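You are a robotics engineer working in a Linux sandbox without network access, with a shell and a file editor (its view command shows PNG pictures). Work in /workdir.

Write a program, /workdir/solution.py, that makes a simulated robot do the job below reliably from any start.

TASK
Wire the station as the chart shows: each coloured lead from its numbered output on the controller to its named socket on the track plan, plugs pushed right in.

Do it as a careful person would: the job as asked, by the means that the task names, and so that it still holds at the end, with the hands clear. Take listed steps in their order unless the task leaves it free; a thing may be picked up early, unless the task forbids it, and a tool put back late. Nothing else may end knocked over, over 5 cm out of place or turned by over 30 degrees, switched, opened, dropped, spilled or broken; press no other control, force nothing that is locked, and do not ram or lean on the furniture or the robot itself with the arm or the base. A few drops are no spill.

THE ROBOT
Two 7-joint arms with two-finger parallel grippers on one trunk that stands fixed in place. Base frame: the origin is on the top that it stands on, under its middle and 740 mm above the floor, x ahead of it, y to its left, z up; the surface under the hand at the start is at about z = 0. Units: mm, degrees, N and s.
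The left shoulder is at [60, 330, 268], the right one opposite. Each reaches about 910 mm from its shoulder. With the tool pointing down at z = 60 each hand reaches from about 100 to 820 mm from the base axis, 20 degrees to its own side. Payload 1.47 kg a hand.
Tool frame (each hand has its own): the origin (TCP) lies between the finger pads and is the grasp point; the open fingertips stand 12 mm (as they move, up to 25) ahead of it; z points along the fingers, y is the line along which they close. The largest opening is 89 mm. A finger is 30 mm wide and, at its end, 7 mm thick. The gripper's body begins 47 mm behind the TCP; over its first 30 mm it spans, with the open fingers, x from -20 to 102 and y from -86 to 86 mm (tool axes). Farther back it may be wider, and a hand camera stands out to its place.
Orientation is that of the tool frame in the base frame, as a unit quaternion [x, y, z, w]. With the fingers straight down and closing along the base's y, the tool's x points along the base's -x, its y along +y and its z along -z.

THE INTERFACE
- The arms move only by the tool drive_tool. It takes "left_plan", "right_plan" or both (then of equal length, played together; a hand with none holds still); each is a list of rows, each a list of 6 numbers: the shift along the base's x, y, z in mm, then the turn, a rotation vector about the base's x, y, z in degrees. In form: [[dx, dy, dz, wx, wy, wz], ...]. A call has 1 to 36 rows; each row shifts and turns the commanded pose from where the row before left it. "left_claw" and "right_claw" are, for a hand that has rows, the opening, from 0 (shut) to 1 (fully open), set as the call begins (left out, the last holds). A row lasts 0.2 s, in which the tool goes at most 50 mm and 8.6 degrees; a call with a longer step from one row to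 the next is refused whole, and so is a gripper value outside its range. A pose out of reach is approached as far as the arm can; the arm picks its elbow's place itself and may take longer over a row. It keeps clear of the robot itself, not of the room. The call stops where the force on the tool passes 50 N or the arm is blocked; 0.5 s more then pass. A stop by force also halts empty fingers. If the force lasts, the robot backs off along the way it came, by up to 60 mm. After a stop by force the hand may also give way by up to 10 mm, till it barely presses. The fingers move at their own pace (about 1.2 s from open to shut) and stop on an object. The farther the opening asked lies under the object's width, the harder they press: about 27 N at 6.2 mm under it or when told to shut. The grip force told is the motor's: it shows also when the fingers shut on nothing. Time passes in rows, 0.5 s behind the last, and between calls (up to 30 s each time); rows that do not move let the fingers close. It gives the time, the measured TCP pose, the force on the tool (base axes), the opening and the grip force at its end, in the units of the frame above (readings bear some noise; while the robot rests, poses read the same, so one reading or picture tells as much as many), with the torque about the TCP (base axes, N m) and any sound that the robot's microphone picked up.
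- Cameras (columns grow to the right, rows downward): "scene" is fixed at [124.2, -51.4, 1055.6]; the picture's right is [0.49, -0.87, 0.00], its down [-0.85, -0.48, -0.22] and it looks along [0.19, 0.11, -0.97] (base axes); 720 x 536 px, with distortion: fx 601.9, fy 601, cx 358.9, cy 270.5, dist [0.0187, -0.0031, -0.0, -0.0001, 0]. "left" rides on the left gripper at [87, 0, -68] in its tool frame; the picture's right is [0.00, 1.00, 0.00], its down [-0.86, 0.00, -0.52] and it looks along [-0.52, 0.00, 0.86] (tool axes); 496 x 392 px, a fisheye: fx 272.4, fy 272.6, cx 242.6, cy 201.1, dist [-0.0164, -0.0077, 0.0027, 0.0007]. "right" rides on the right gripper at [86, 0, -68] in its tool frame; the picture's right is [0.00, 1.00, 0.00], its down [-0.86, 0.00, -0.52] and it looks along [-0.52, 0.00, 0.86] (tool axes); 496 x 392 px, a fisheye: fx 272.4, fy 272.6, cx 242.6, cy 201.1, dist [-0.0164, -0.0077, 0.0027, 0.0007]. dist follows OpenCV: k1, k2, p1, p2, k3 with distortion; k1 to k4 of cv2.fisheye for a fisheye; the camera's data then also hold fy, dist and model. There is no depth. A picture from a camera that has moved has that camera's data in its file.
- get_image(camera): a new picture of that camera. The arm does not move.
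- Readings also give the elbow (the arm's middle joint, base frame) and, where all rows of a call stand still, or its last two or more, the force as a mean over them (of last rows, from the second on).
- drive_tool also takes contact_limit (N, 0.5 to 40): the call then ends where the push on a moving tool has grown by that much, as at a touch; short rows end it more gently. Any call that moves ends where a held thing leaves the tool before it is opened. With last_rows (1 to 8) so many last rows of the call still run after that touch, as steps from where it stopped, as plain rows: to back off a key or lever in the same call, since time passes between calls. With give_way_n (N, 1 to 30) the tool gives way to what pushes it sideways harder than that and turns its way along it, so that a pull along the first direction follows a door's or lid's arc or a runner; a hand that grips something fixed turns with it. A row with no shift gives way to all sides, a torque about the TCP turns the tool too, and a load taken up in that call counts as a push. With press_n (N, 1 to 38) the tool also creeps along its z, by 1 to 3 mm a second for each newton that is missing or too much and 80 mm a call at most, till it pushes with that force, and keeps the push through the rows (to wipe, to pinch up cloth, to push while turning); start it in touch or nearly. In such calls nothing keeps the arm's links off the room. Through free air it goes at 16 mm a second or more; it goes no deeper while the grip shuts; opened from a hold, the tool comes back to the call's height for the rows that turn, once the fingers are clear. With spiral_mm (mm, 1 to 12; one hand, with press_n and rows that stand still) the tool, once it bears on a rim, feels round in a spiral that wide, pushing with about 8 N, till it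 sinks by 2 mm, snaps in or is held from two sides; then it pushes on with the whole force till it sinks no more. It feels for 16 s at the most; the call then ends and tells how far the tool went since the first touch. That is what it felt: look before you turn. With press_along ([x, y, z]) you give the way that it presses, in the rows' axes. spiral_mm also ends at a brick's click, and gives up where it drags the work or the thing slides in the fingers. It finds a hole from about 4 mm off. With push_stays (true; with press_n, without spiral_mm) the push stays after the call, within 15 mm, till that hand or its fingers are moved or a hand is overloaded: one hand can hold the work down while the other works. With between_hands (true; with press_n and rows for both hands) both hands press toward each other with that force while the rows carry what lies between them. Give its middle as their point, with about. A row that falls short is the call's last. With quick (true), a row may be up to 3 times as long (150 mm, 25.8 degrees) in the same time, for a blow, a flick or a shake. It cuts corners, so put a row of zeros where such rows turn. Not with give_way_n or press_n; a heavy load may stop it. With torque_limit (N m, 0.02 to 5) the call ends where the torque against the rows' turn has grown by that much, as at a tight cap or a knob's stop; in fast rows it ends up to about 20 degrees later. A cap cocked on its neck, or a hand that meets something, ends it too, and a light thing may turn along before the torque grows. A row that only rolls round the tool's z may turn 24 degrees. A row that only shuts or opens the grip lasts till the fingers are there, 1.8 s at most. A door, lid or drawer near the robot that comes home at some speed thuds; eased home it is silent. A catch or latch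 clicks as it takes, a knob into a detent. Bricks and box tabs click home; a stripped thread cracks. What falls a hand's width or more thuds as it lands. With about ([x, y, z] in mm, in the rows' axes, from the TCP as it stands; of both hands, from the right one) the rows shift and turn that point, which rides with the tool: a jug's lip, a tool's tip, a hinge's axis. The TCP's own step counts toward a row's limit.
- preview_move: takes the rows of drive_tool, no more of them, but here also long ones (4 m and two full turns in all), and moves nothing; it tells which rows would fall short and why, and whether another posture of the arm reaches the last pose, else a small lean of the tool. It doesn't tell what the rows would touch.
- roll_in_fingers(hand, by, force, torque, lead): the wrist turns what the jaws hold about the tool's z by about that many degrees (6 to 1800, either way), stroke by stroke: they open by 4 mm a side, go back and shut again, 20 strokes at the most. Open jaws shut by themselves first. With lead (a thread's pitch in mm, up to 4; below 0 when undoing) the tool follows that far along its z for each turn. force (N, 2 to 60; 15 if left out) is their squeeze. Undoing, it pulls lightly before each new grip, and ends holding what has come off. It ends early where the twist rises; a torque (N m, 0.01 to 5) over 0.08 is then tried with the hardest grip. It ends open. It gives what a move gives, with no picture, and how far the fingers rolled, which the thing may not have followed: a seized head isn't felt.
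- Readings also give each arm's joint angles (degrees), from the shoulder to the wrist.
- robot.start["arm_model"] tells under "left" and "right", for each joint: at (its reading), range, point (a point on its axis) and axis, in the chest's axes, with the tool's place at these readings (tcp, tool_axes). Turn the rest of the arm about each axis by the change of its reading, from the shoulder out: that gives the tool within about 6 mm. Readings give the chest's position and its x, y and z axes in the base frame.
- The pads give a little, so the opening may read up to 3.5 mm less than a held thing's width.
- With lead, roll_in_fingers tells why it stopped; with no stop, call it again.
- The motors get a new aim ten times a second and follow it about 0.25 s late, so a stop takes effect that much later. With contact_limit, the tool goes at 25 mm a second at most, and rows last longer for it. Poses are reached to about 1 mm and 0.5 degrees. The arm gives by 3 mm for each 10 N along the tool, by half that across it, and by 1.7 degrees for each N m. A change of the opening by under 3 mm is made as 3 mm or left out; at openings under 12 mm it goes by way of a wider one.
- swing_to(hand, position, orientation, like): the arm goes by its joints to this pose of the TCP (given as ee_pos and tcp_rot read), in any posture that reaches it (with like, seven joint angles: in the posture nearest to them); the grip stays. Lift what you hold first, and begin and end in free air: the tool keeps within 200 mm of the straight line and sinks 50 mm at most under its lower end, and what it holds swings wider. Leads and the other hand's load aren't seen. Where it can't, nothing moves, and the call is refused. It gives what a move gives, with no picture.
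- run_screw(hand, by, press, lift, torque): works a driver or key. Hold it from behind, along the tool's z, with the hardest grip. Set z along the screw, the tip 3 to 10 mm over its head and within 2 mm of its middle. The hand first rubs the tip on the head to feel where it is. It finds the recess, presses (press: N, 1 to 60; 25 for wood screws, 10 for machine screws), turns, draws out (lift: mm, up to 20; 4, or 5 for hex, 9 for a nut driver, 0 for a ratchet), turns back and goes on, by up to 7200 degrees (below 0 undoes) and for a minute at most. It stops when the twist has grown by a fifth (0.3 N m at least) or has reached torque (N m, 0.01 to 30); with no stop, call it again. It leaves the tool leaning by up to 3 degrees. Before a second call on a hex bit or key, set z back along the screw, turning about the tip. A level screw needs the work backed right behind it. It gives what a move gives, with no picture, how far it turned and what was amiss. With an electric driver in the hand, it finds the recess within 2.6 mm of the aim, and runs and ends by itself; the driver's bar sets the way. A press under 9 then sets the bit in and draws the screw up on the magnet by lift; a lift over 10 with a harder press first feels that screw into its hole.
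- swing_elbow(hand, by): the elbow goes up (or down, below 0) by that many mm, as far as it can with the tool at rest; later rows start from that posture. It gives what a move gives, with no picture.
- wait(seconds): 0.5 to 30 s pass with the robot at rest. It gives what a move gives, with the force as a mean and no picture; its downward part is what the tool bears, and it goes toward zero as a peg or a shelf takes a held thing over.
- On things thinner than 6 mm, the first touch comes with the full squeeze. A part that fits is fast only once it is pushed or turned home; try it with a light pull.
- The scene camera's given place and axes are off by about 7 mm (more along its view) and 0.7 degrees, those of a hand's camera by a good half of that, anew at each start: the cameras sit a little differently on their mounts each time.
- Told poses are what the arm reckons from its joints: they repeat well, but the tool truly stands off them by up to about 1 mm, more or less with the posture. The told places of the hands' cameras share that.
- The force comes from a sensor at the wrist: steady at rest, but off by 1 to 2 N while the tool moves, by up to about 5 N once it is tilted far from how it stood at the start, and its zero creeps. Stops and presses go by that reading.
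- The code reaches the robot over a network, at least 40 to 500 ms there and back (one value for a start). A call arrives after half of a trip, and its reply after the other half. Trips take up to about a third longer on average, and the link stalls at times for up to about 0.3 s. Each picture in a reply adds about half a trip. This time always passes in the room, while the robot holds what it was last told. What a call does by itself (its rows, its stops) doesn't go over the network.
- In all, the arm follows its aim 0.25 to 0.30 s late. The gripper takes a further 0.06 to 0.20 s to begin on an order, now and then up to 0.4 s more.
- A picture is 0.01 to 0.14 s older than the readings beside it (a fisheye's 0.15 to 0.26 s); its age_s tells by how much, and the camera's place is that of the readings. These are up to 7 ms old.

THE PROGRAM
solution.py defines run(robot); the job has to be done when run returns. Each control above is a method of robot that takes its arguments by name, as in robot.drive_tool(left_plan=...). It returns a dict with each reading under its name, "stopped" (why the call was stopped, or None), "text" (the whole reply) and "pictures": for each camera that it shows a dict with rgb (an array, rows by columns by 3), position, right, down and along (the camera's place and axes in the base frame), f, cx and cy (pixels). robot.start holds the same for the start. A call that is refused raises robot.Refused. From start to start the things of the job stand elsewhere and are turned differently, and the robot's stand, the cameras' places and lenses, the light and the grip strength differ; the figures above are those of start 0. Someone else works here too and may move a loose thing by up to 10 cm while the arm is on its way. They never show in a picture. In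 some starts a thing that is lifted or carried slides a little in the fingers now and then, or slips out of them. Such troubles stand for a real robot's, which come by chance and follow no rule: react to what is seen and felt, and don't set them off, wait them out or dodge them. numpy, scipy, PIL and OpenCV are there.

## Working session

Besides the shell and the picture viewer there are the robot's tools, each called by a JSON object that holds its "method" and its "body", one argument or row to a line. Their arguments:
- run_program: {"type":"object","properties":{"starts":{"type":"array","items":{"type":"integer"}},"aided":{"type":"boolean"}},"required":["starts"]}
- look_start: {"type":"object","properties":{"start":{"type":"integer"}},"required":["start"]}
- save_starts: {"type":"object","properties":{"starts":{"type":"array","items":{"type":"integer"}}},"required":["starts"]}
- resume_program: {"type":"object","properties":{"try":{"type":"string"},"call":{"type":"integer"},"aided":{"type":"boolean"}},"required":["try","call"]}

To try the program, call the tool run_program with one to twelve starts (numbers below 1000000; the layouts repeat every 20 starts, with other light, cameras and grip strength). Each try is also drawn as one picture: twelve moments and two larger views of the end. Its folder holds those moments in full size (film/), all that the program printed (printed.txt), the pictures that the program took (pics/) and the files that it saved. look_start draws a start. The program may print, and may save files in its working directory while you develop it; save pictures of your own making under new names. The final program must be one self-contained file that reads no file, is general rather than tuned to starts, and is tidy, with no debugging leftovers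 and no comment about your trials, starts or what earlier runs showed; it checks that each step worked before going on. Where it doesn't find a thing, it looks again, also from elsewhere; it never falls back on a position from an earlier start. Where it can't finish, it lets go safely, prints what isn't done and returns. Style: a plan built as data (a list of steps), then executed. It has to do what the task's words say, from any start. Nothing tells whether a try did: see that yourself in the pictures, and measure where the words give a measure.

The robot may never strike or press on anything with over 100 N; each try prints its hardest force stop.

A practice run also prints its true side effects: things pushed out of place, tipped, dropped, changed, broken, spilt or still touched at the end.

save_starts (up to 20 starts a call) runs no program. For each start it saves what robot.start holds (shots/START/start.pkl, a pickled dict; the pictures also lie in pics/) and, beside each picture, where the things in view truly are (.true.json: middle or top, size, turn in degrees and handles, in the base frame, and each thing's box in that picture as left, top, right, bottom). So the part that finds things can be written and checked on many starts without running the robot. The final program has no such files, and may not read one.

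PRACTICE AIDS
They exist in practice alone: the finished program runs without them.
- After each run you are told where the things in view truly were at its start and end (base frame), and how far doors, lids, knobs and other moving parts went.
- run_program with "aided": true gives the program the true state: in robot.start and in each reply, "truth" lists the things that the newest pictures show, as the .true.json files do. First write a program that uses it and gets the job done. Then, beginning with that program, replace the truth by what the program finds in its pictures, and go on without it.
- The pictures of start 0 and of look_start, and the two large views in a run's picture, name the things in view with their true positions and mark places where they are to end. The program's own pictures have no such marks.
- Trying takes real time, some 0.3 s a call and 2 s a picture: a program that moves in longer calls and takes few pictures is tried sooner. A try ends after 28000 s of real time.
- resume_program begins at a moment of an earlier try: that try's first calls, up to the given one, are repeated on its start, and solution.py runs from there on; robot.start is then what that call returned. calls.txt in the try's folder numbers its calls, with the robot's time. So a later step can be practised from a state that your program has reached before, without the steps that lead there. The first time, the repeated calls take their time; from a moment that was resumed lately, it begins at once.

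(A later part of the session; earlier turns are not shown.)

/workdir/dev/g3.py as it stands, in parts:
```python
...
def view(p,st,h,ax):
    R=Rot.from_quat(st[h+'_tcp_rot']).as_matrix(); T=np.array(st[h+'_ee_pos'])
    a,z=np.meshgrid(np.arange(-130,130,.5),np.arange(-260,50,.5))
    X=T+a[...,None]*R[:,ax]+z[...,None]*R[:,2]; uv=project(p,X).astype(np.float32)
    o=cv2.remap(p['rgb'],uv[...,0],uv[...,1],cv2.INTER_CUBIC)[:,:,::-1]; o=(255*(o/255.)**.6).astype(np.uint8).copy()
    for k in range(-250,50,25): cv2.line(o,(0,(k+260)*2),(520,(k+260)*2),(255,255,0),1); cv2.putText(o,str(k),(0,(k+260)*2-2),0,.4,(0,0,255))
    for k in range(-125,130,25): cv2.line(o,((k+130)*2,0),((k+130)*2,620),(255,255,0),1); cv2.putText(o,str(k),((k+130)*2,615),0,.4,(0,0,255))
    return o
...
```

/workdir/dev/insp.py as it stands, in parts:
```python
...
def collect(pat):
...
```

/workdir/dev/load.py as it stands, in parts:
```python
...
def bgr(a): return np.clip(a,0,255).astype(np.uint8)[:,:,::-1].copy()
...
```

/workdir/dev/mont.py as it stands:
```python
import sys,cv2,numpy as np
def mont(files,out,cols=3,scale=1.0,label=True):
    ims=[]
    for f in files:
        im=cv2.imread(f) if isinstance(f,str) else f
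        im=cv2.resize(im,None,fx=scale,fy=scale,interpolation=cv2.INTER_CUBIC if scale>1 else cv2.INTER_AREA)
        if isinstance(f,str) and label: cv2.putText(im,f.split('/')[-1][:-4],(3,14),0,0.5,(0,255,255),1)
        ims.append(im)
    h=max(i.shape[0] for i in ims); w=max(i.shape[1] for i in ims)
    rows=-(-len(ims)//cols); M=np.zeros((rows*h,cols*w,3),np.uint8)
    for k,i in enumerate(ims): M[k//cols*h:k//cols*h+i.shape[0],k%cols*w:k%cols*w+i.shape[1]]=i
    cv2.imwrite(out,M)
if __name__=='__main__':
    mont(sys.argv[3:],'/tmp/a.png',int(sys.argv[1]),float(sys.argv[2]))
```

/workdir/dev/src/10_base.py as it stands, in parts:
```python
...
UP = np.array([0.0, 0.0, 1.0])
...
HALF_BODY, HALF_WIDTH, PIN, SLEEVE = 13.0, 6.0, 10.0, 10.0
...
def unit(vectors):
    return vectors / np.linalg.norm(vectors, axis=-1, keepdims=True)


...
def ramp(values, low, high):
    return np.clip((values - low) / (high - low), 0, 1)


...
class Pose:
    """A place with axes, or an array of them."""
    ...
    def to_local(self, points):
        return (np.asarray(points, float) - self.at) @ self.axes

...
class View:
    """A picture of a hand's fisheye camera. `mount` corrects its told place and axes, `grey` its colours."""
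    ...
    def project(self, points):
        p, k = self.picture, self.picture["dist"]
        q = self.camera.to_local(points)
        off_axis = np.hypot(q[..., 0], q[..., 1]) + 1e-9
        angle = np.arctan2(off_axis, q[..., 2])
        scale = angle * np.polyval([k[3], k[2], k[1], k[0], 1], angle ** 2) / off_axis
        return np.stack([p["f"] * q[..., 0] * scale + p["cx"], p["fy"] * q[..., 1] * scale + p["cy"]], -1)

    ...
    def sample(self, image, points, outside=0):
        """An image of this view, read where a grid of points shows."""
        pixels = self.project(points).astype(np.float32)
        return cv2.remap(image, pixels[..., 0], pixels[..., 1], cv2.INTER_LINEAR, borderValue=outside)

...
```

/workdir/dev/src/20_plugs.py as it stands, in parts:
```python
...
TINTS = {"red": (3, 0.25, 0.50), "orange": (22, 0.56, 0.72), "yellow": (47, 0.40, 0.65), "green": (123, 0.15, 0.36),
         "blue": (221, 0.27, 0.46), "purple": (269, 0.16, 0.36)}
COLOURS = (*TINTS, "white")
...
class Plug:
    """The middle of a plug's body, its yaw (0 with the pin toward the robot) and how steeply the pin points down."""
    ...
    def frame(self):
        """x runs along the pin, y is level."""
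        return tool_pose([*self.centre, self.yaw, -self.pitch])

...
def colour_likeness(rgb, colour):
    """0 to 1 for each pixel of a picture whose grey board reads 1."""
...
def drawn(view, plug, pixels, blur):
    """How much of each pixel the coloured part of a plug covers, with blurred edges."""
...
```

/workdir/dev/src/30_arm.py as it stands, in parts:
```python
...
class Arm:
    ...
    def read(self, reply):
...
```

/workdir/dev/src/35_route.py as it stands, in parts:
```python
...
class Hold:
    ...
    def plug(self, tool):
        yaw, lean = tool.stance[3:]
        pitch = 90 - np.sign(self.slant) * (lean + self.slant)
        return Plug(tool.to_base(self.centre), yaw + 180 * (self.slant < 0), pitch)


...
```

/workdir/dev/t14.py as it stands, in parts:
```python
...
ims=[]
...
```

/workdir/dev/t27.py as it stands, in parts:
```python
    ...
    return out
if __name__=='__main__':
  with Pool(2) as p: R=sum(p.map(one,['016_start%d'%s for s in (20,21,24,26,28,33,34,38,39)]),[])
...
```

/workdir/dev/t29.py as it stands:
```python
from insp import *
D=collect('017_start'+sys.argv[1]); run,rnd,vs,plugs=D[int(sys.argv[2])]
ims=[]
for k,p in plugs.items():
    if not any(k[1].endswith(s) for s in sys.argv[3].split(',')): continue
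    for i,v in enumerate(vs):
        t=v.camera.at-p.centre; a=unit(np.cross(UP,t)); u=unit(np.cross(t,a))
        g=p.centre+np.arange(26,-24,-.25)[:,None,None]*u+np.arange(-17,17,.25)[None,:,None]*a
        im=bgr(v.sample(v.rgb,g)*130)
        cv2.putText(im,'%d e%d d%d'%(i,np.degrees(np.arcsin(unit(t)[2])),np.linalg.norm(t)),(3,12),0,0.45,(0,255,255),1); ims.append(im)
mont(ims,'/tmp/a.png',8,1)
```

View /tmp/a.png

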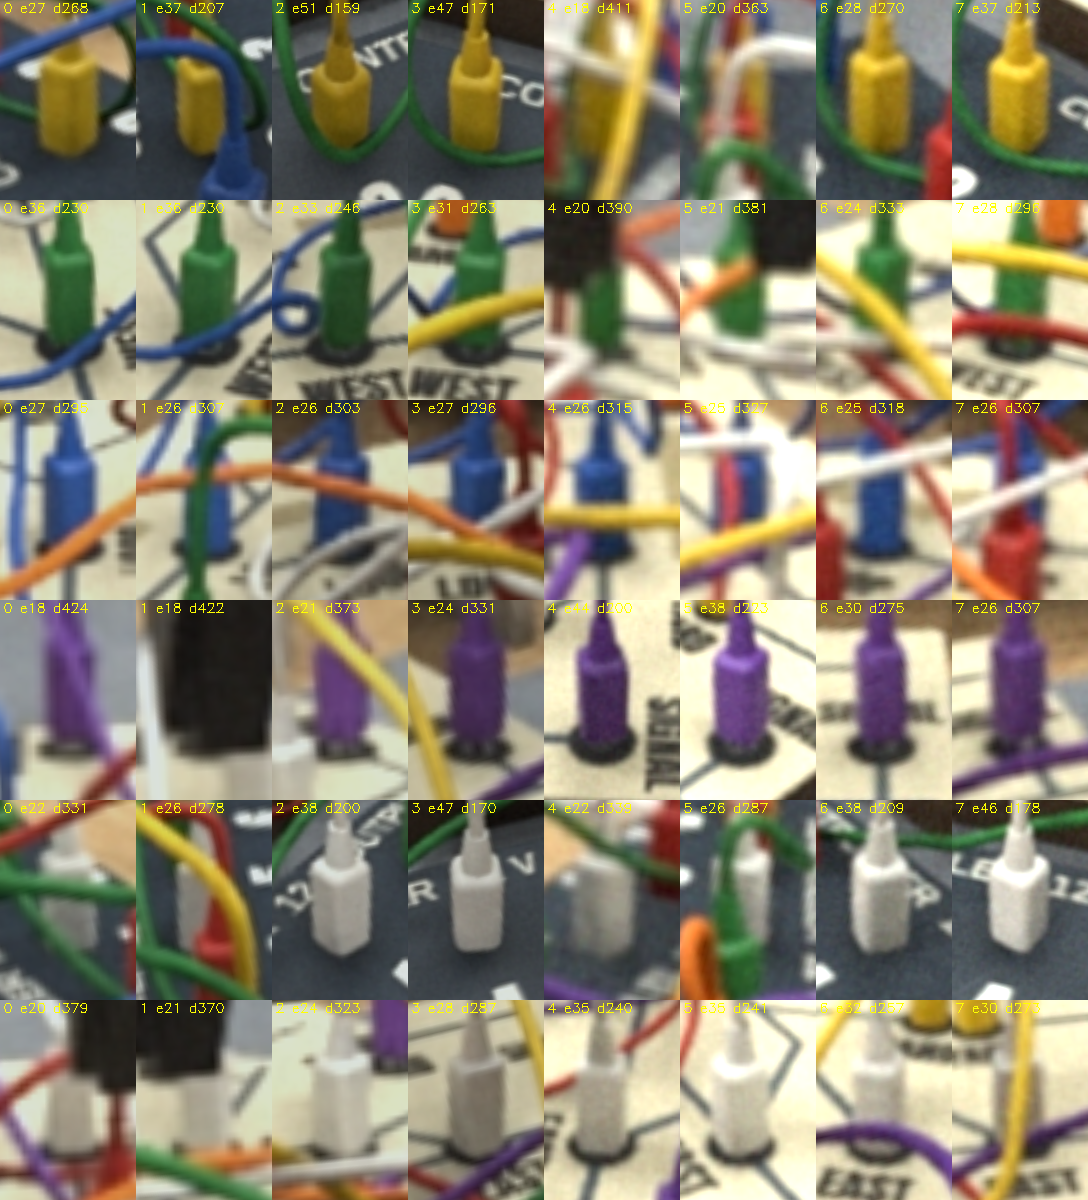

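```bash
cd /workdir/dev; cat > mkset.py <<'E'
from insp import *
D=[d for d in collect(sys.argv[1])]
out=[]
for run,rnd,vs,plugs in D:
    lifts={}
    for l in open(f'/workdir/runs/{run}/trace.txt'):
        if l.startswith('== '): key=tuple(l[3:].strip().split(' ',1))
        if l.startswith('INJECT lift'): lifts[key]=float(l.split()[2])
    out.append((run,rnd,[dict(picture=v.picture,cam=(v.camera.at,v.camera.axes),tool=(v.tool.at,v.tool.axes),opening=v.opening,grey=v.grey,hand=v.hand) for v in vs],{k:(p.centre,p.yaw) for k,p in plugs.items()},lifts if rnd==0 else {}))
pickle.dump(out,open(sys.argv[2],'wb')); print([(o[0][-2:],o[1],len(o[3])) for o in out])
E
python3 mkset.py '017*' set17.pkl
cat > iset.py <<'E'
from load import *
def iset(*files):
    out=[]
    for f in files:
      for run,rnd,vs,plugs,lifts in pickle.load(open(f,'rb')):
        V=[]
        for e in vs:
            v=View(e['picture'],Pose(*e['tool']),e['opening'],np.zeros(6),e['grey']); v.camera=Pose(*e['cam']); v.hand=e['hand']; V.append(v)
        out.append((run,rnd,V,{k:Plug(c,y,90.) for k,(c,y) in plugs.items()},lifts))
    return out
E
cat > t30.py <<'E'
from iset import *
# profile strips: for one run, rows = plugs; columns = views; strip rectified to the front faces
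def feet(view,plug,cols):
    ahead=unit((view.camera.at-plug.centre)*[1,1,0]); 
    pts=plug.centre-HALF_BODY*UP+np.outer(cols,np.cross(UP,ahead))+np.arange(0,10,.1)[:,None,None]*ahead
    loc=plug.frame.to_local(pts)[...,1:]
    inside=(np.abs(loc).max(-1)<5.8)&(np.linalg.norm(loc,axis=-1)<7.4)
    return pts[inside.sum(0),range(len(cols))]
if __name__=='__main__':
  D=iset('set17.pkl'); ims=[]
  for run,rnd,vs,plugs,lifts in D:
    if rnd or run[-2:] not in sys.argv[1]: continue
    for k,p in plugs.items():
        row=[]
        for v in vs:
            t=v.camera.at-p.centre
            g=feet(v,p,np.arange(-4.5,4.6,.25))+np.arange(20,-8,-.25)[:,None,None]*UP
            im=bgr(v.sample(v.rgb,g)*130)
            if np.linalg.norm(t)>330: im//=4
            im[80,:4]=(0,255,255); im[80,-4:]=(0,255,255); im[:,-1]=0
            row.append(im)
        row=np.hstack(row+[np.zeros((112,6,3),np.uint8)]); cv2.putText(row,'%s %s %s'%(run[-2:],k[1],lifts.get(k,'')),(3,12),0,0.45,(0,255,255),1); ims.append(row)
  mont(ims,'/tmp/a.png',4,1)
E
python3 t30.py 54,59
```

```text
[('42', 0, 12), ('42', 1, 12), ('43', 0, 13), ('43', 1, 12), ('43', 2, 12), ('47', 0, 14), ('47', 1, 14), ('51', 0, 14), ('51', 1, 13), ('53', 0, 14), ('53', 1, 14), ('54', 0, 14), ('54', 1, 14), ('54', 2, 14), ('57', 0, 13), ('59', 0, 14), ('59', 1, 14), ('59', 2, 14), ('59', 3, 14)]
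```

View /tmp/a.png

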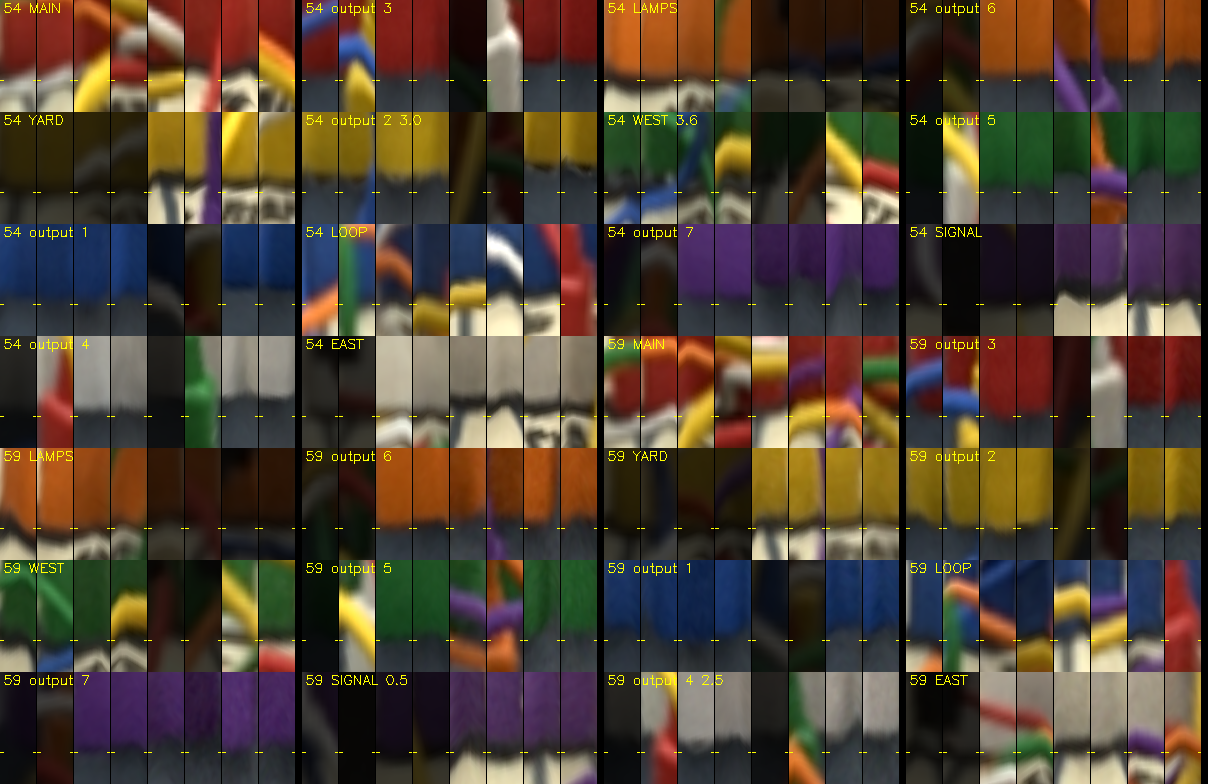

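```bash
cd /workdir/dev; cat > t31.py <<'E'
from iset import *
PITCH=0.5
def evidence(view):
    like={c:colour_likeness(view.rgb,c) for c in COLOURS}
    out={}
    hue,sat,val=cv2.split(cv2.cvtColor(view.rgb,cv2.COLOR_RGB2HSV))
    clear=view.clear()
    for c in COLOURS:
        others=cv2.dilate(np.max([like[o] for o in COLOURS if o!=c],0),np.ones((3,3),np.uint8))
        own=like[c] if c!='white' else ramp(val,0.55,0.95)*ramp(sat,0.42,0.32)
        out[c]=np.float32((own-(1-own)*(1-others))*clear)
    return out
def facing(view,plug,half,low,high):
    aside=unit(np.cross(UP,view.camera.at-plug.centre))
    return plug.centre+np.arange(low,high+.01,PITCH)[:,None,None]*UP+np.arange(-half,half+.01,PITCH)[:,None]*aside
def scores(view,ev,plug):
    grid=facing(view,plug,12,-24,26)
    shape=drawn(view,plug,view.project(grid).reshape(-1,2),0.1).reshape(grid.shape[:2]).astype(np.float32)
    pattern=shape-cv2.GaussianBlur(shape,(0,0),(B1/PITCH))
    img=view.sample(ev,facing(view,plug,16,-24-6,26+14))
    return cv2.matchTemplate(img,pattern,cv2.TM_CCORR)/np.abs(pattern).sum()
B1=2.0
H=np.arange(-6,14.01,PITCH)
def measure(vs,plugs):
    R={k:[] for k in plugs}; bias=[]
    for v in vs:
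        ev=evidence(v); S={}
        for k,p in plugs.items():
            t=v.camera.at-p.centre
            if unit(t)[2]<0.8 and np.linalg.norm(t)<330: S[k]=scores(v,ev[k[0]],p)
        tot=sum(S.values())[:25]; r,c=np.unravel_index(tot.argmax(),tot.shape); r=np.clip(r,4,22); bias.append((H[r],c/2-4))
        for k,s in S.items(): R[k].append(s[r-4:r+19,max(c-2,0):c+3].max(1))
    return R,bias
if __name__=='__main__':
  D=iset('set17.pkl'); HH=np.arange(-2,9.01,.5)
  for run,rnd,vs,plugs,lifts in D:
    if rnd: continue
    R,bias=measure(vs,plugs); print(run,[tuple(map(float,b)) for b in bias]); line=''
    for k in sorted(plugs,key=lambda k:k[1]):
        S=np.array(R[k]); tot=S.sum(0)
        line+=' %s %.1f(%.2f,%.2f)%s'%(k[1][-1] if 'out' in k[1] else k[1][:3],HH[tot.argmax()],S.max(),tot.max()-tot[:7].max(),'<%.1f>'%lifts[k] if k in lifts else '')
    print(line)
E
python3 t31.py
```

```text
017_start42 [(1.5, -0.5), (1.5, 0.0), (2.0, 0.5), (0.5, 0.0), (3.5, 2.5), (3.0, 2.0), (2.0, 1.5), (1.5, 0.5)]
 EAS 0.5(0.18,0.00) LAM 0.0(0.45,0.00)<0.2> LOO 1.0(0.21,0.00) MAI -0.5(0.33,0.00) SIG 1.0(0.48,0.00) YAR 0.0(0.51,0.00)<0.6> 1 -1.0(0.70,0.00) 2 0.0(0.59,0.00) 3 0.0(0.65,0.00) 4 0.5(0.68,0.00) 6 1.0(0.49,0.00) 7 -1.5(0.74,0.00)
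017_start43 [(2.0, 1.0), (2.5, 0.5), (1.0, 0.5), (1.5, 0.0), (2.0, 3.5), (3.0, 2.0), (3.5, 0.5), (2.0, 0.0)]
 EAS 3.5(0.15,0.22) LAM 0.0(0.62,0.00) LOO 1.5(0.31,0.01)<1.5> MAI -1.0(0.40,0.00) SIG 2.0(0.46,0.02) WES 0.5(0.35,0.00) YAR 1.0(0.49,0.00)<0.8> 1 -1.0(0.68,0.00) 2 0.0(0.66,0.00) 4 1.0(0.66,0.00) 5 0.0(0.69,0.00) 6 0.5(0.53,0.00) 7 -0.5(0.68,0.00)
017_start47 [(1.5, 0.0), (2.0, 0.5), (1.5, 0.5), (1.0, 0.0), (1.5, -1.5), (1.5, -2.0), (2.0, -1.5), (1.5, -0.5)]
 EAS 0.5(0.14,0.00) LAM 0.5(0.46,0.00) LOO 0.0(0.20,0.00) MAI -2.0(0.32,0.00) SIG 3.5(0.42,0.21)<3.5> WES 2.5(0.31,0.09)<3.3> YAR -1.0(0.49,0.00) 1 -1.0(0.72,0.00) 2 1.0(0.61,0.00) 3 0.0(0.63,0.00) 4 0.5(0.74,0.00) 5 0.0(0.67,0.00) 6 1.0(0.54,0.00) 7 -0.5(0.80,0.00)
017_start51 [(1.0, 0.0), (0.5, 0.0), (1.0, 0.0), (0.5, -0.5), (0.0, -1.5), (-1.0, -1.5), (-2.0, -0.5), (-1.5, 1.0)]
 EAS 0.5(0.17,0.00) LAM 0.0(0.64,0.00) LOO 0.5(0.36,0.00) MAI -1.5(0.51,0.00) SIG -0.5(0.52,0.00) WES -1.0(0.35,0.00) YAR 2.0(0.52,0.09)<3.0> 1 7.5(0.01,0.02)<2.3> 2 0.0(0.68,0.00) 3 0.0(0.65,0.00) 4 0.5(0.63,0.00) 5 0.0(0.66,0.00) 6 1.0(0.44,0.00) 7 -0.5(0.76,0.00)
017_start53 [(1.5, 0.5), (1.0, 1.0), (0.5, 0.5), (1.0, 0.0), (3.5, -2.0), (3.0, -2.0), (2.5, -1.5), (2.0, -1.0)]
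 EAS 1.0(0.15,0.00) LAM 0.5(0.63,0.00) LOO 0.5(0.25,0.00) MAI -2.0(0.41,0.00) SIG 0.5(0.51,0.00) WES 0.0(0.29,0.00) YAR -1.5(0.61,0.00) 1 -1.0(0.77,0.00) 2 0.5(0.57,0.00) 3 0.0(0.64,0.00) 4 1.0(0.62,0.00) 5 1.0(0.72,0.00)<1.4> 6 2.5(0.49,0.16)<2.0> 7 -1.0(0.71,0.00)
017_start54 [(1.0, 0.5), (0.0, 1.5), (0.5, 0.5), (1.0, 0.0), (4.0, 0.5), (4.0, 0.0), (3.5, 0.0), (3.5, 0.0)]
 EAS 1.0(0.19,0.00) LAM 0.5(0.52,0.00) LOO 0.0(0.34,0.00) MAI -2.0(0.48,0.00) SIG 0.5(0.47,0.00) WES 1.0(0.31,0.00)<3.6> YAR -2.0(0.50,0.00) 1 -1.0(0.72,0.00) 2 3.0(0.60,0.29)<3.0> 3 0.0(0.63,0.00) 4 1.0(0.69,0.00) 5 0.0(0.68,0.00) 6 0.5(0.48,0.00) 7 -1.0(0.76,0.00)
017_start57 [(0.5, 1.0), (0.0, 1.5), (1.5, 1.0), (1.0, 0.0), (2.0, 0.0), (1.0, 0.0), (1.0, 0.0), (1.0, 0.0)]
 EAS 0.5(0.20,0.00) LAM 0.0(0.60,0.00) LOO 1.0(0.28,0.00) MAI -1.5(0.55,0.00) SIG 2.5(0.06,0.03)<9.1> WES -1.0(0.37,0.00) YAR -0.5(0.63,0.00) 1 -0.5(0.63,0.00) 3 2.0(0.57,0.08) 4 0.5(0.67,0.00) 5 -0.5(0.67,0.00) 6 3.0(0.53,0.22)<3.2> 7 9.0(0.02,0.04)
017_start59 [(0.5, 2.0), (-0.5, 2.0), (-1.0, 1.0), (0.0, 0.0), (2.5, -1.0), (2.5, -1.5), (2.0, -1.5), (1.0, -1.0)]
 EAS 0.5(0.20,0.00) LAM 0.0(0.63,0.00) LOO 0.0(0.36,0.00) MAI -2.0(0.32,0.00) SIG 0.5(0.49,0.00)<0.5> WES -1.5(0.39,0.00) YAR -1.0(0.47,0.00) 1 -0.5(0.78,0.00) 2 1.0(0.55,0.00) 3 0.0(0.66,0.00) 4 3.5(0.64,0.35)<2.5> 5 0.0(0.71,0.00) 6 0.5(0.53,0.00) 7 -0.5(0.73,0.00)
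```

```bash
cd /workdir/dev; cat > t32.py <<'E'
from iset import *
import t31
def evidence(view):
    like={c:colour_likeness(view.rgb,c) for c in COLOURS}
    out={}
    hue,sat,val=cv2.split(cv2.cvtColor(view.rgb,cv2.COLOR_RGB2HSV))
    clear=view.clear(); K=np.ones((3,3),np.uint8)
    for c in COLOURS:
        others=cv2.dilate(np.max([like[o] for o in COLOURS if o!=c],0),K)
        if c=='white': own=ramp(val,0.55,0.95)*ramp(sat,0.42,0.32)
        else:
            ch=cv2.GaussianBlur(sat*val,(0,0),0.5)
            wanted=TINTS[c][0]
            ch=cv2.GaussianBlur(view.rgb@np.float32(np.cos(np.radians(wanted-np.array([0,120,240])))),(0,0),.5)
            ref=cv2.dilate(ch*like[c],K*1,iterations=1)
            own=ramp(ch/(np.maximum(ref,0)+0.02),A,B)*cv2.dilate(like[c],K)*(1-np.max([like[o] for o in TINTS if o!=c],0))
        out[c]=np.float32((own-(1-own)*(1-others))*clear)
    return out
A,B=0.4,0.9
def stats(D,measure):
  HH=np.arange(-2,9.01,.5); T={}; L=[]
  for run,rnd,vs,plugs,lifts in D:
    if rnd: continue
    R,bias=measure(vs,plugs)
    for k in plugs:
        S=np.array(R[k]); tot=S.sum(0); h=HH[tot.argmax()]
        if S.max()<0.1: L.append((run[-2:],k[1],'gone %.2f'%S.max()))
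        elif k in lifts and lifts[k]>1: L.append((run[-2:],k[1],lifts[k],float(h)))
        else: T.setdefault(k[1],[]).append((h,S.max()))
  for k in sorted(T): print(k,np.array(T[k])[:,0],'%.2f'%np.array(T[k])[:,1].min())
  print(L)
if __name__=='__main__':
  t31.evidence=evidence
  stats(iset('set17.pkl'),t31.measure)
E
python3 t32.py; python3 t29.py 43 0 EAST,SIGNAL,MAIN
```

```text
EAST [ 0.   2.5  0.   0.   0.5  0.  -0.5 -0.5] 0.14
LAMPS [-0.5 -0.5  0.   0.5  0.   0.  -0.5 -1.5] 0.51
LOOP [1.  0.5 0.5 0.5 1.  0.  1. ] 0.14
MAIN [-2.  -1.   0.5 -1.  -2.  -2.  -0.5 -2. ] 0.28
SIGNAL [ 1.   1.  -0.5  0.5  0.5  0.5] 0.43
WEST [ 0.  -1.5 -0.5 -1.  -1.5] 0.30
YARD [ 1.  -1.  -0.5 -1.  -0.5  0.   0. ] 0.53
output 1 [-1.5  0.  -0.5 -0.5 -0.5 -1.   0. ] 0.44
output 2 [-0.5  0.   0.5  0.5  0.5  0.5] 0.46
output 3 [ 0.   0.5  0.5 -0.5  0.   2.   0. ] 0.46
output 4 [-0.5  0.  -0.5  0.  -0.5  0.   0. ] 0.62
output 5 [ 0.  -0.5 -0.5  0.  -0.5 -0.5] 0.45
output 6 [-0.5  0.  -0.5  0.5  0.   0. ] 0.42
output 7 [-1.  -0.5 -0.5 -0.5 -1.  -0.5 -0.5] 0.46
[('43', 'LOOP', 1.5, 0.5), ('47', 'WEST', 3.3, 2.5), ('47', 'SIGNAL', 3.5, 3.0), ('51', 'YARD', 3.0, 2.5), ('51', 'output 1', 'gone 0.01'), ('53', 'output 6', 2.0, 2.0), ('53', 'output 5', 1.4, 1.0), ('54', 'output 2', 3.0, 3.0), ('54', 'WEST', 3.6, 1.0), ('57', 'output 6', 3.2, 2.0), ('57', 'output 7', 'gone 0.01'), ('57', 'SIGNAL', 'gone 0.06'), ('59', 'output 4', 2.5, 2.0)]
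```

View /tmp/a.png

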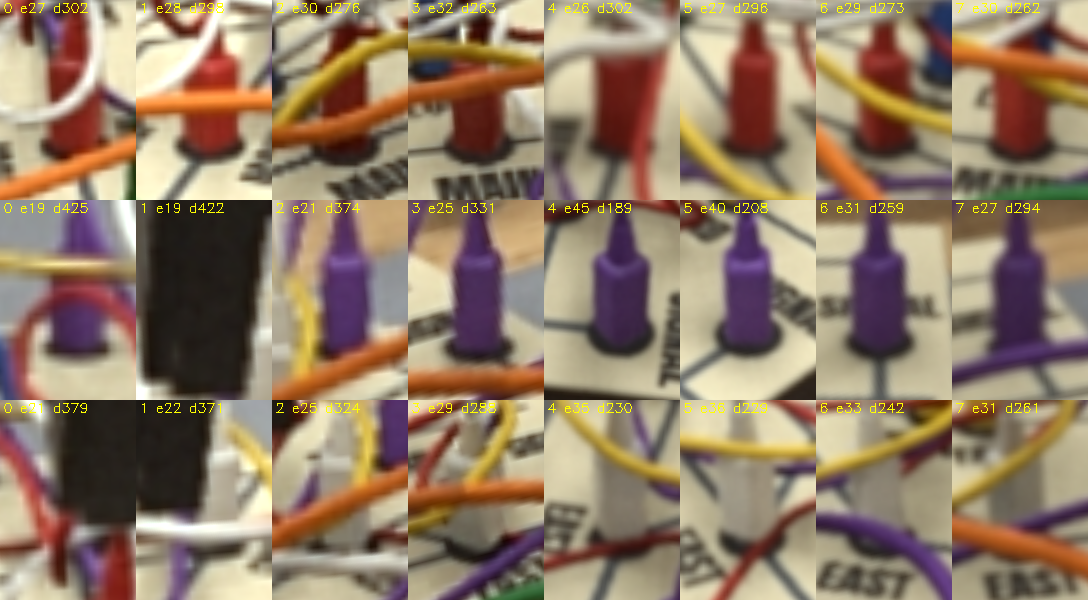

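```bash
cd /workdir/dev; python3 - <<'E'
import glob,re
for f in sorted(glob.glob('/workdir/runs/01[67]*/trace.txt')):
    L=open(f).read().split('\n'); step=''; n=0
    for i,l in enumerate(L):
        if l.startswith('=='): step=l[3:]
        if "'contact_limit': 6}" in l:
            n+=1
            m=re.search(r'F (\S+ \S+ \S+) op (\S+) J \[.*?\] (.*)',l)
            if m[3].strip() and 'left the' not in m[3]: print(f.split('/')[-2],step,re.search(r' at (\S+ \S+ \S+)',l)[1],'F',m[1],m[3][:50])
        if "'contact_limit': 15}" in l:
            m=re.search(r'F (\S+ \S+ \S+) op (\S+) J \[.*?\] (.*)',l)
            if m[3].strip() and 'left the' not in m[3]: print('  carry',f.split('/')[-2],step,'F',m[1],m[3][:50])
E
grep -n -A22 "== yellow YARD" ../runs/017_start43/trace.txt | cut -c1-170 | tail -5; awk '/== yellow YARD/,/== yellow output/' ../runs/017_start43/trace.txt | tail -12 | cut -c1-190
```

```text
016_start21 red MAIN 364.4 60.0 88.0 F -0.2 -0.1 -0.9 the arm fell short
  carry 016_start23 white output 4 F 0.4 0.3 1.2 the arm fell short
  carry 016_start23 white output 4 F -0.1 0.0 1.5 the arm fell short
016_start23 white output 4 200.1 93.4 105.5 F 0.3 -0.3 0.9 the arm fell short
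016_start24 green WEST 336.7 85.2 88.9 F -0.7 -1.9 -0.5 the arm fell short
016_start24 blue LOOP 397.8 8.2 94.0 F 0.6 0.0 0.2 the arm fell short
016_start24 yellow YARD 409.3 -115.3 131.4 F -2.3 -1.2 -1.6 stopped in row 5 (right hand): the force on the to
016_start26 purple SIGNAL 376.2 -105.5 95.0 F -0.8 0.4 0.8 the arm fell short
016_start26 orange LAMPS 413.2 161.8 93.8 F -0.4 0.7 0.8 the arm fell short
016_start27 red MAIN 290.3 29.2 66.1 F -0.4 -0.3 0.3 stopped in row 2 (right hand): the force on the to
016_start27 red output 3 177.1 69.5 76.2 F -0.1 -0.4 0.2 stopped in row 2 (right hand): the force on the to
016_start27 yellow output 2 184.9 94.5 102.3 F -0.6 -0.6 -1.6 the arm fell short
016_start28 purple SIGNAL 360.9 -100.0 93.3 F 0.0 -0.2 0.5 the arm fell short
016_start33 green WEST 299.9 118.8 88.3 F -0.8 0.5 1.1 the arm fell short
016_start33 green WEST 299.9 118.7 88.2 F -1.0 0.3 1.1 the arm fell short
  carry 016_start33 blue output 1 F 0.0 0.7 0.0 the arm fell short
  carry 016_start33 blue output 1 F 0.2 0.8 0.3 the arm fell short
  carry 016_start33 blue output 1 F 0.0 0.8 0.2 the arm fell short
  carry 016_start33 blue output 1 F 0.4 0.8 0.1 the arm fell short
  carry 016_start34 red output 3 F -0.3 0.1 -0.3 the arm fell short
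  carry 016_start34 red output 3 F -0.3 0.0 -0.5 the arm fell short
  carry 016_start34 red output 3 F -0.3 0.3 -0.5 the arm fell short
016_start34 green WEST 273.0 63.1 79.8 F -0.4 -0.1 -0.2 the arm fell short
016_start34 green WEST 273.1 63.0 79.6 F -0.4 0.0 -0.3 the arm fell short
016_start34 green WEST 270.2 65.7 96.6 F -0.4 -0.2 -0.2 the arm fell short
016_start34 blue LOOP 316.7 -4.8 93.2 F -0.1 0.0 0.3 the arm fell short
016_start34 yellow output 2 162.2 0.8 108.9 F -0.4 -0.1 0.2 the arm fell short
016_start37 yellow YARD 316.5 -243.5 116.1 F -2.4 -1.8 -1.7 the arm fell short
016_start37 yellow YARD 317.9 -241.6 117.1 F -2.4 -2.1 -1.8 the arm fell short
016_start37 yellow YARD 318.4 -241.5 125.0 F -2.7 -1.6 -1.7 the arm fell short
016_start38 green WEST 359.6 64.0 66.7 F -0.9 0.4 1.9 stopped in row 2 (right hand): the force on the to
016_start39 green WEST 315.9 108.0 67.1 F -0.3 0.2 0.5 stopped in row 2 (right hand): the force on the to
  carry 016_start39 purple output 7 F 0.2 -0.3 0.1 the arm fell short
  carry 016_start39 purple output 7 F 0.1 0.1 0.3 the arm fell short
547-   .451 t787 l n=2  at 217.0 -263.3 55.0 err -0.2 0.2 0.0/0.3 F 0.1 0.9 -0.1 op 22.1 J [57, 64, 6, 55, 35, 90, -130] 
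548-   .452 t790 l n=10 {'contact_limit': 3.5} at 216.9 -262.2 39.9 err -0.2 0.7 2.0/0.3 F 0.5 1.1 0.7 op 22.1 J [57, 65, 6, 55, 35, 89, -130] stopped in row 10 (left han
549-  down to [-0.2  0.7 -1. ] touched 0.1
550-   .453 t791 l n=1  at 216.9 -262.1 39.9 err 0.0 0.1 0.0/0.1 F 0.5 1.2 0.6 op 12.0 J [57, 65, 6, 55, 35, 89, -130] 
551-   .455 l look #93
    push 9 short 7.4 [-0.6  0.5] 
   .463 t820 l n=19 {'contact_limit': 16} at 381.0 -43.4 73.0 err 0.1 0.0 24.5/0.2 F 2.2 -0.6 -7.4 op 12.0 J [80, 42, -23, 92, -15, 80, -41] stopped in row 9 (left hand): the force on the to
    push 16 short 2.5 [-0.5  0.4] SNAP
   .464 t824 l n=16 {'contact_limit': 28} at 381.7 -43.7 71.7 err 0.7 -0.3 23.2/0.5 F 0.7 0.5 -1.2 op 12.0 J [80, 42, -22, 91, -15, 80, -40] stopped in row 13 (left hand): the force on the t
    push 28 short 1.2 [-0.6 -0.3] SNAP
   .465 t825 l n=2  at 381.2 -43.2 72.5 err -0.5 0.5 -3.5/1.0 F 2.1 -1.2 -7.9 op 12.0 J [80, 41, -22, 92, -15, 79, -40] 
INJECT lift 0.8 F [ 2.1 -1.2 -7.9]
   .466 t826 l n=1  at 381.5 -43.1 72.9 err -0.2 0.6 -3.1/0.9 F 0.9 0.4 -1.1 op 22.8 J [80, 41, -22, 92, -15, 79, -40] 
   .467 t829 l n=5 {'contact_limit': 6} at 374.1 -68.9 105.0 err -0.2 0.9 -0.4/0.6 F 1.1 0.7 -1.1 op 22.8 J [80, 42, -22, 84, -15, 87, -41] 
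   .468 t831 l n=6 {'contact_limit': 6} at 374.2 -68.3 154.7 err -0.1 1.5 -0.3/0.6 F 1.2 1.0 -0.7 op 22.8 J [80, 38, -22, 82, -16, 92, -43] 
   .470 l look #95
== yellow output 2
```

```bash
cd /workdir/dev; for r in 54 43; do grep -B2 "refuses" ../runs/017_start$r/trace.txt | cut -c1-330 | head -16; done; grep -i -m3 "swing.*refus\|refus" ../runs/017_start54/calls.txt | cut -c1-600; grep -c . ../runs/017_start54/calls.txt; sed -n 400,402p ../runs/017_start54/calls.txt | cut -c1-300
```

```text
== white EAST
   .450 t887 r swing at 199.6 -233.5 172.3 J [-66, 63, 110, 144, -29, 107, -72] off 0.4 
TROUBLE the right arm refuses a move: it found no way there; nothing moved
--
   .453 t893 r swing at 324.9 -445.2 334.1 J [8, -21, -9, 122, -26, 104, -126] off 0.2 
   .454 t896 r swing at 372.9 -485.0 300.2 J [49, -39, -55, 120, -29, 94, -131] off 1.3 
TROUBLE the left arm refuses a move: it found no way there; nothing moved
   .677 t1186 l swing at 176.5 171.6 141.3 J [108, -84, -61, 162, -45, 92, -88] off 3.7 
   .679 l look #142
TROUBLE the left arm refuses a move: it found no way there; nothing moved
--
   .736 t1265 l swing at 146.9 197.8 156.7 J [105, -93, -53, 166, -40, 100, -85] off 3.4 
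   .738 l look #159
TROUBLE the left arm refuses a move: it found no way there; nothing moved
--
   .905 t1489 l swing at 175.8 172.4 142.5 J [108, -84, -60, 162, -45, 92, -88] off 3.4 
   .907 l look #204
TROUBLE the left arm refuses a move: it found no way there; nothing moved
--
   .1076 t1710 l swing at 176.8 171.7 142.4 J [108, -84, -60, 162, -45, 92, -88] off 3.6 
   .1078 l look #249
TROUBLE the left arm refuses a move: it found no way there; nothing moved
--
829
400 767.4 s drive_tool
401 768.9 s drive_tool
402 770.2 s wait
```

```bash
cd /workdir/dev; grep -B9 -A8 "refuses" ../runs/017_start54/trace.txt | cut -c1-200 | head -34; grep -B8 -m1 "refuses" ../runs/017_start43/trace.txt | cut -c1-200;  grep -c refuses ../runs/016*/trace.txt
```

```text
    push 16 short 1.2 [-1.8 -0.2] SNAP
   .444 t876 r n=15 {'contact_limit': 28} at 164.4 -49.9 81.1 err -0.3 0.4 21.3/0.5 F 1.4 -0.7 0.9 op 12.0 J [-34, 44, 116, 166, -82, 68, -50] stopped in row 10 (right hand): the force on the tool cha
    push 28 short -0.7 [-2.   0.3] SNAP
   .445 t878 r n=1  at 163.8 -49.9 81.2 err -0.6 0.0 0.1/0.6 F 0.1 1.1 -0.1 op 22.8 J [-34, 44, 116, 166, -82, 68, -51] 
   .446 t880 r n=5 {'contact_limit': 6} at 144.6 -55.7 115.2 err -0.3 -0.6 -0.5/0.6 F 0.2 1.0 -0.5 op 22.8 J [-36, 50, 127, 166, -73, 75, -53] 
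   .447 t883 r n=5 {'contact_limit': 6} at 144.5 -55.6 154.2 err -0.4 -0.5 -0.8/0.6 F 0.2 0.8 -0.2 op 22.8 J [-37, 55, 134, 163, -67, 82, -57] 
   .449 r look #84
== white EAST
   .450 t887 r swing at 199.6 -233.5 172.3 J [-66, 63, 110, 144, -29, 107, -72] off 0.4 
TROUBLE the right arm refuses a move: it found no way there; nothing moved
== white EAST
   .451 t890 r swing at 238.5 -322.2 147.2 J [-47, 29, 71, 134, -25, 110, -98] off 0.8 
   .452 t892 r swing at 289.2 -408.1 262.0 J [-33, -3, 37, 124, -21, 113, -123] off 3.6 
   .453 t893 r swing at 324.9 -445.2 334.1 J [8, -21, -9, 122, -26, 104, -126] off 0.2 
   .454 t896 r swing at 372.9 -485.0 300.2 J [49, -39, -55, 120, -29, 94, -131] off 1.3 
TROUBLE the left arm refuses a move: it found no way there; nothing moved
== white EAST
   .455 t898 l swing at 251.1 216.1 142.1 J [73, -47, -47, 159, -24, 72, -129] off 1.4 
   .457 l look #85
   .458 t902 l swing at 282.3 372.3 141.8 J [36, -46, -49, 157, -27, 74, -138] off 0.7 
   .460 l look #86
  plug? white 2 [ -3.4 264.4  19.5] yaw 284.2 pitch -9.6  0.99 0.83
   .461 t906 l swing at 273.0 263.0 141.9 J [61, -48, -49, 159, -26, 72, -126] off 1.2 
   .462 t907 l swing at 214.1 172.5 141.5 J [86, -52, -49, 161, -26, 71, -116] off 1.5 
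   .669 t1177 r swing at 309.0 -285.1 142.3 J [53, -40, -49, 155, -20, 66, -124] off 0.6 
   .671 r look #140
   .672 t1180 r swing at 315.6 -381.8 142.0 J [56, -47, -61, 149, -37, 79, -154] off 1.0 
   .674 r look #141
   .675 t1183 r swing at 372.0 -485.8 300.8 J [49, -39, -54, 120, -29, 94, -131] off 1.3 
   .676 t1184 l swing at 329.4 304.6 207.4 J [78, -61, -58, 141, -37, 93, -110] off 2.4 
   .677 t1186 l swing at 176.5 171.6 141.3 J [108, -84, -61, 162, -45, 92, -88] off 3.7 
   .679 l look #142
TROUBLE the left arm refuses a move: it found no way there; nothing moved
../runs/016_start20/trace.txt:0
../runs/016_start21/trace.txt:0
../runs/016_start23/trace.txt:0
../runs/016_start24/trace.txt:0
../runs/016_start26/trace.txt:0
../runs/016_start27/trace.txt:0
../runs/016_start28/trace.txt:0
../runs/016_start33/trace.txt:0
../runs/016_start34/trace.txt:1
../runs/016_start37/trace.txt:0
../runs/016_start38/trace.txt:0
../runs/016_start39/trace.txt:0
```

```bash
cd /workdir/dev; awk '/== white EAST/{n++} n==1' ../runs/017_start43/trace.txt | head -42 | tail -16 | cut -c1-220; grep -h "push 28" ../runs/017*/trace.txt | awk '{print $4}' | sort -n | uniq -c | tr '\n' ';'; echo; grep -h -B1 "push 28" ../runs/017*/trace.txt | grep -o 'F [^o]*op' | awk '{print int($4)}' | sort -n | uniq -c | tr '\n' ';'; echo;  grep -h -B1 "push 28" ../runs/017*/trace.txt | grep -v changed | grep -v push | grep -v 'tool cha' | grep -v '^--' | cut -c1-220
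```

```text
  carry yaw -61 cost 0.46 best -61
   .421 t742 r n=34 {'contact_limit': 15} at 308.4 -1.9 155.2 err -0.9 1.5 0.2/0.4 F 0.0 -0.2 0.5 op 12.0 J [95, 11, -29, 119, -23, 74, -43] 
   .423 r look #88
  socket [-0.2 -0.4  0. ]
   .424 t747 r n=11 {'contact_limit': 8} at 307.7 -2.2 85.9 err -1.3 1.2 0.0/0.4 F 0.1 -0.4 0.3 op 12.0 J [96, 20, -31, 123, -20, 63, -42] 
   .425 t748 r n=2  at 309.1 -3.2 86.1 err -1.3 1.4 0.2/0.4 F -0.1 -0.1 0.2 op 12.0 J [96, 20, -31, 123, -20, 63, -42] 
  hop (0, 0)
   .426 t750 r n=23 {'contact_limit': 3.5} at 309.6 -3.8 78.8 err -0.8 0.8 29.9/0.3 F -0.3 -0.3 0.5 op 12.0 J [95, 20, -31, 123, -20, 62, -41] stopped in row 7 (right hand): the force on the tool changed by as much as wa
    push 3.5 short 7.9 [0.6 0.3] 
   .427 t752 r n=19 {'contact_limit': 9} at 309.7 -3.6 74.2 err 0.1 0.2 25.3/0.5 F 0.1 -0.1 0.9 op 12.0 J [95, 21, -30, 123, -20, 62, -41] stopped in row 7 (right hand): the force on the tool changed by as much as was as
    push 9 short 3.3 [0.5 0.5] 
   .428 t754 r n=16 {'contact_limit': 16} at 309.8 -3.4 70.6 err 0.1 0.2 21.7/0.2 F -0.7 -1.1 3.5 op 12.0 J [95, 22, -30, 123, -20, 61, -41] stopped in row 8 (right hand): the force on the tool changed by as much as was 
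    push 16 short -0.3 [0.4 0.7] SNAP
   .429 t756 r n=14 {'contact_limit': 28} at 309.6 -2.8 69.7 err -0.2 0.6 20.8/0.8 F 0.0 -0.5 2.9 op 12.0 J [95, 22, -30, 122, -20, 62, -40] stopped in row 7 (right hand): the force on the tool passed its limit at 50 N (
    push 28 short -1.2 [-0.3  0.8] SNAP
   .430 t757 r n=1  at 309.5 -2.9 69.7 err -0.1 -0.1 0.0/0.1 F -0.1 -0.5 0.7 op 22.8 J [95, 22, -30, 122, -20, 62, -40] 
      2 -4.2;      1 -3.9;      1 -3.1;      1 -2.9;      1 -2.7;      2 -2.2;      1 -1.9;      1 -1.5;      1 -1.3;      3 -1.2;      4 -1.1;      2 -1.0;      1 -0.9;      1 -0.8;      2 -0.7;      2 -0.6;      3 -0.5;      3 -0.4;      7 -0.3;      3 -0.2;      6 -0.1;      5 -0.0;      2 0.0;      5 0.1;      3 0.2;      2 0.3;      2 0.4;      4 0.5;      5 0.6;      3 0.7;      7 0.8;      4 0.9;      3 1.0;      4 1.1;      5 1.2;      6 1.3;      1 1.4;      2 1.5;      2 1.6;      2 1.7;      1 2.0;      1 2.4;      1 2.6;      1 3.6;      1 3.8;      1 4.2;      1 4.6;      1 4.7;      1 5.2;      1 5.8;
      1 -6;      3 -3;      3 -2;      6 -1;     71 0;     29 1;      9 2;      3 3;
   .429 t756 r n=14 {'contact_limit': 28} at 309.6 -2.8 69.7 err -0.2 0.6 20.8/0.8 F 0.0 -0.5 2.9 op 12.0 J [95, 22, -30, 122, -20, 62, -40] stopped in row 7 (right hand): the force on the tool passed its limit at 50 N (
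```

```bash
cd /workdir/dev; python3 - <<'E'
import glob,re
for f in sorted(glob.glob('/workdir/runs/017*/trace.txt')):
    L=open(f).read().split('\n'); step=''; seq=[]
    for i,l in enumerate(L):
        if l.startswith('=='): step=l[3:]
        if l.startswith('  hop') or l.startswith('=='): seq=[]
        if 'down to' in l: down=l.strip()
        if l.startswith('    push'):
            w=l.split(); seq.append(w[3]+('*' if 'SNAP' in l else ''))
            if w[1]=='28' and (float(w[3])>1.6 or float(w[3])<-1.8): print(f.split('/')[-2][-2:],step,seq,down if 'press' not in step else '')
E
```

```text
42 red output 3 ['10.5', '7.8', '2.5*', '1.7*'] down to [ 0.6 -0.3 -3.3]  0.1
42 yellow YARD ['11.0', '6.8', '1.6*', '1.7*'] down to [-0.1 -0.4 -1.5] touched -0.3
42 press purple SIGNAL ['3.8'] 
43 green WEST ['8.8', '6.1', '0.7*', '-3.1*'] down to [-0.4 -0.5  0.9] touched 1.9
43 orange LAMPS ['11.2', '8.5', '3.8*', '2.0*'] down to [-0.4  0.4  2.2] touched 3.1
43 press yellow YARD ['5.2'] 
43 press purple SIGNAL ['3.6'] 
43 press yellow YARD ['4.7'] 
47 red MAIN ['8.3', '5.6', '0.3*', '-2.2*'] down to [-0.3 -0.7 -1.2] touched -0.2
47 red output 3 ['10.6', '7.2', '1.9*', '-4.2*'] down to [ 0.  -1.3  1.3] touched 5.9
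47 orange LAMPS ['11.9', '10.0', '2.7*', '2.6*'] down to [ 0.6  0.1 -0.9] touched 0.1
47 press blue LOOP ['-2.7'] 
51 green WEST ['8.5', '5.5', '-0.4*', '-4.2*'] down to [0.2 0.4 0.4] touched 1.4
54 press white output 4 ['4.2'] 
54 press blue LOOP ['4.6'] 
54 press white EAST ['5.8'] 
57 orange LAMPS ['11.2', '11.0', '6.7', '-2.9*'] down to [0.2 0.3 2.2] touched 3.1
57 purple output 7 ['7.6', '5.2', '1.0', '-1.9*'] down to [ 0.3  0.2 -0.4] touched 0.6
59 red MAIN ['7.6', '4.6', '-0.4*', '-3.9*'] down to [ 0.3 -0.6  0.3] touched 1.3
59 orange output 6 ['9.3', '6.5', '0.9*', '-2.2*'] down to [ 0.8 -0.3 -1.1]  -0.0
59 press white EAST ['2.4'] 
```

```bash
cd /workdir/dev; cat > t33.py <<'E'
from iset import *
import t31,t32
def mk(A,B,mode):
  def evidence(view):
    like={c:colour_likeness(view.rgb,c) for c in COLOURS}
    out={}
    hue,sat,val=cv2.split(cv2.cvtColor(view.rgb,cv2.COLOR_RGB2HSV))
    clear=view.clear(); K=np.ones((3,3),np.uint8)
    for c in COLOURS:
        others=cv2.dilate(np.max([like[o] for o in COLOURS if o!=c],0),K)
        if c=='white': own=ramp(val,0.55,0.95)*ramp(sat,0.42,0.32)
        else:
            ch=sat*val*like[c]
            own=like[c]*ramp(ch/(cv2.dilate(ch,K)+0.01),A,B) if mode else like[c]
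        out[c]=np.float32((own-(1-own)*(1-others))*clear)
    return out
  return evidence
D=iset('set17.pkl')
for a in ((0,1,0),(0.5,0.9,1)):
  t31.evidence=mk(*a); print(a); t32.stats(D,t31.measure)
E
python3 t33.py
```

```text
(0, 1, 0)
EAST [0.5 3.5 0.5 0.5 1.  1.  0.5 0.5] 0.14
LAMPS [0.  0.  0.5 0.  0.5 0.5 0.  0. ] 0.45
LOOP [1.  0.  0.5 0.5 0.  1.  0. ] 0.20
MAIN [-0.5 -1.  -2.  -1.5 -2.  -2.  -1.5 -2. ] 0.32
SIGNAL [ 1.   2.  -0.5  0.5  0.5  0.5] 0.46
WEST [ 0.5 -1.   0.  -1.  -1.5] 0.29
YARD [ 0.   1.  -1.  -1.5 -2.  -0.5 -1. ] 0.47
output 1 [-1.  -1.  -1.  -1.  -1.  -0.5 -0.5] 0.63
output 2 [0.  0.  1.  0.  0.5 1. ] 0.55
output 3 [0. 0. 0. 0. 0. 2. 0.] 0.57
output 4 [0.5 1.  0.5 0.5 1.  1.  0.5] 0.62
output 5 [ 0.   0.   0.   0.  -0.5  0. ] 0.66
output 6 [1.  0.5 1.  1.  0.5 0.5] 0.44
output 7 [-1.5 -0.5 -0.5 -0.5 -1.  -1.  -0.5] 0.68
[('43', 'LOOP', 1.5, 1.5), ('47', 'WEST', 3.3, 2.5), ('47', 'SIGNAL', 3.5, 3.5), ('51', 'YARD', 3.0, 2.0), ('51', 'output 1', 'gone 0.01'), ('53', 'output 6', 2.0, 2.5), ('53', 'output 5', 1.4, 1.0), ('54', 'output 2', 3.0, 3.0), ('54', 'WEST', 3.6, 1.0), ('57', 'output 6', 3.2, 3.0), ('57', 'output 7', 'gone 0.02'), ('57', 'SIGNAL', 'gone 0.06'), ('59', 'output 4', 2.5, 3.5)]
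(0.5, 0.9, 1)
EAST [ 0.   2.   0.  -0.5  0.   0.  -0.5 -0.5] 0.13
LAMPS [ 0.  -0.5  0.   0.   0.   0.5  0.  -0.5] 0.37
LOOP [1.  0.  0.5 0.  0.  0.  0.5] 0.16
MAIN [-0.5 -0.5  0.5 -2.  -2.  -2.   0.  -2. ] 0.22
SIGNAL [ 1.5  1.5 -0.5  1.   0.5  0.5] 0.35
WEST [ 0. -2. -1. -2. -2.] 0.25
YARD [ 0.5 -1.  -0.5 -1.5 -0.5  0.  -1. ] 0.41
output 1 [-1.  -0.5 -1.  -0.5 -0.5  0.5 -0.5] 0.46
output 2 [0.  0.  0.5 0.  0.5 0. ] 0.42
output 3 [0.  0.  0.5 0.  0.  2.  0. ] 0.43
output 4 [-0.5 -0.5 -0.5 -0.5 -0.5  0.   0. ] 0.62
output 5 [ 0.  -0.5 -0.5  0.  -0.5 -0.5] 0.43
output 6 [0.5 0.  0.5 0.5 0.5 0.5] 0.37
output 7 [-2.  -0.5 -2.  -0.5 -0.5 -0.5 -0.5] 0.50
[('43', 'LOOP', 1.5, 1.0), ('47', 'WEST', 3.3, 2.5), ('47', 'SIGNAL', 3.5, 3.5), ('51', 'YARD', 3.0, 2.5), ('51', 'output 1', 'gone 0.01'), ('53', 'output 6', 2.0, 2.0), ('53', 'output 5', 1.4, 1.0), ('54', 'output 2', 3.0, 3.5), ('54', 'WEST', 3.6, -0.5), ('57', 'output 6', 3.2, 2.0), ('57', 'output 7', 'gone 0.01'), ('57', 'SIGNAL', 'gone 0.06'), ('59', 'output 4', 2.5, 2.0)]
```

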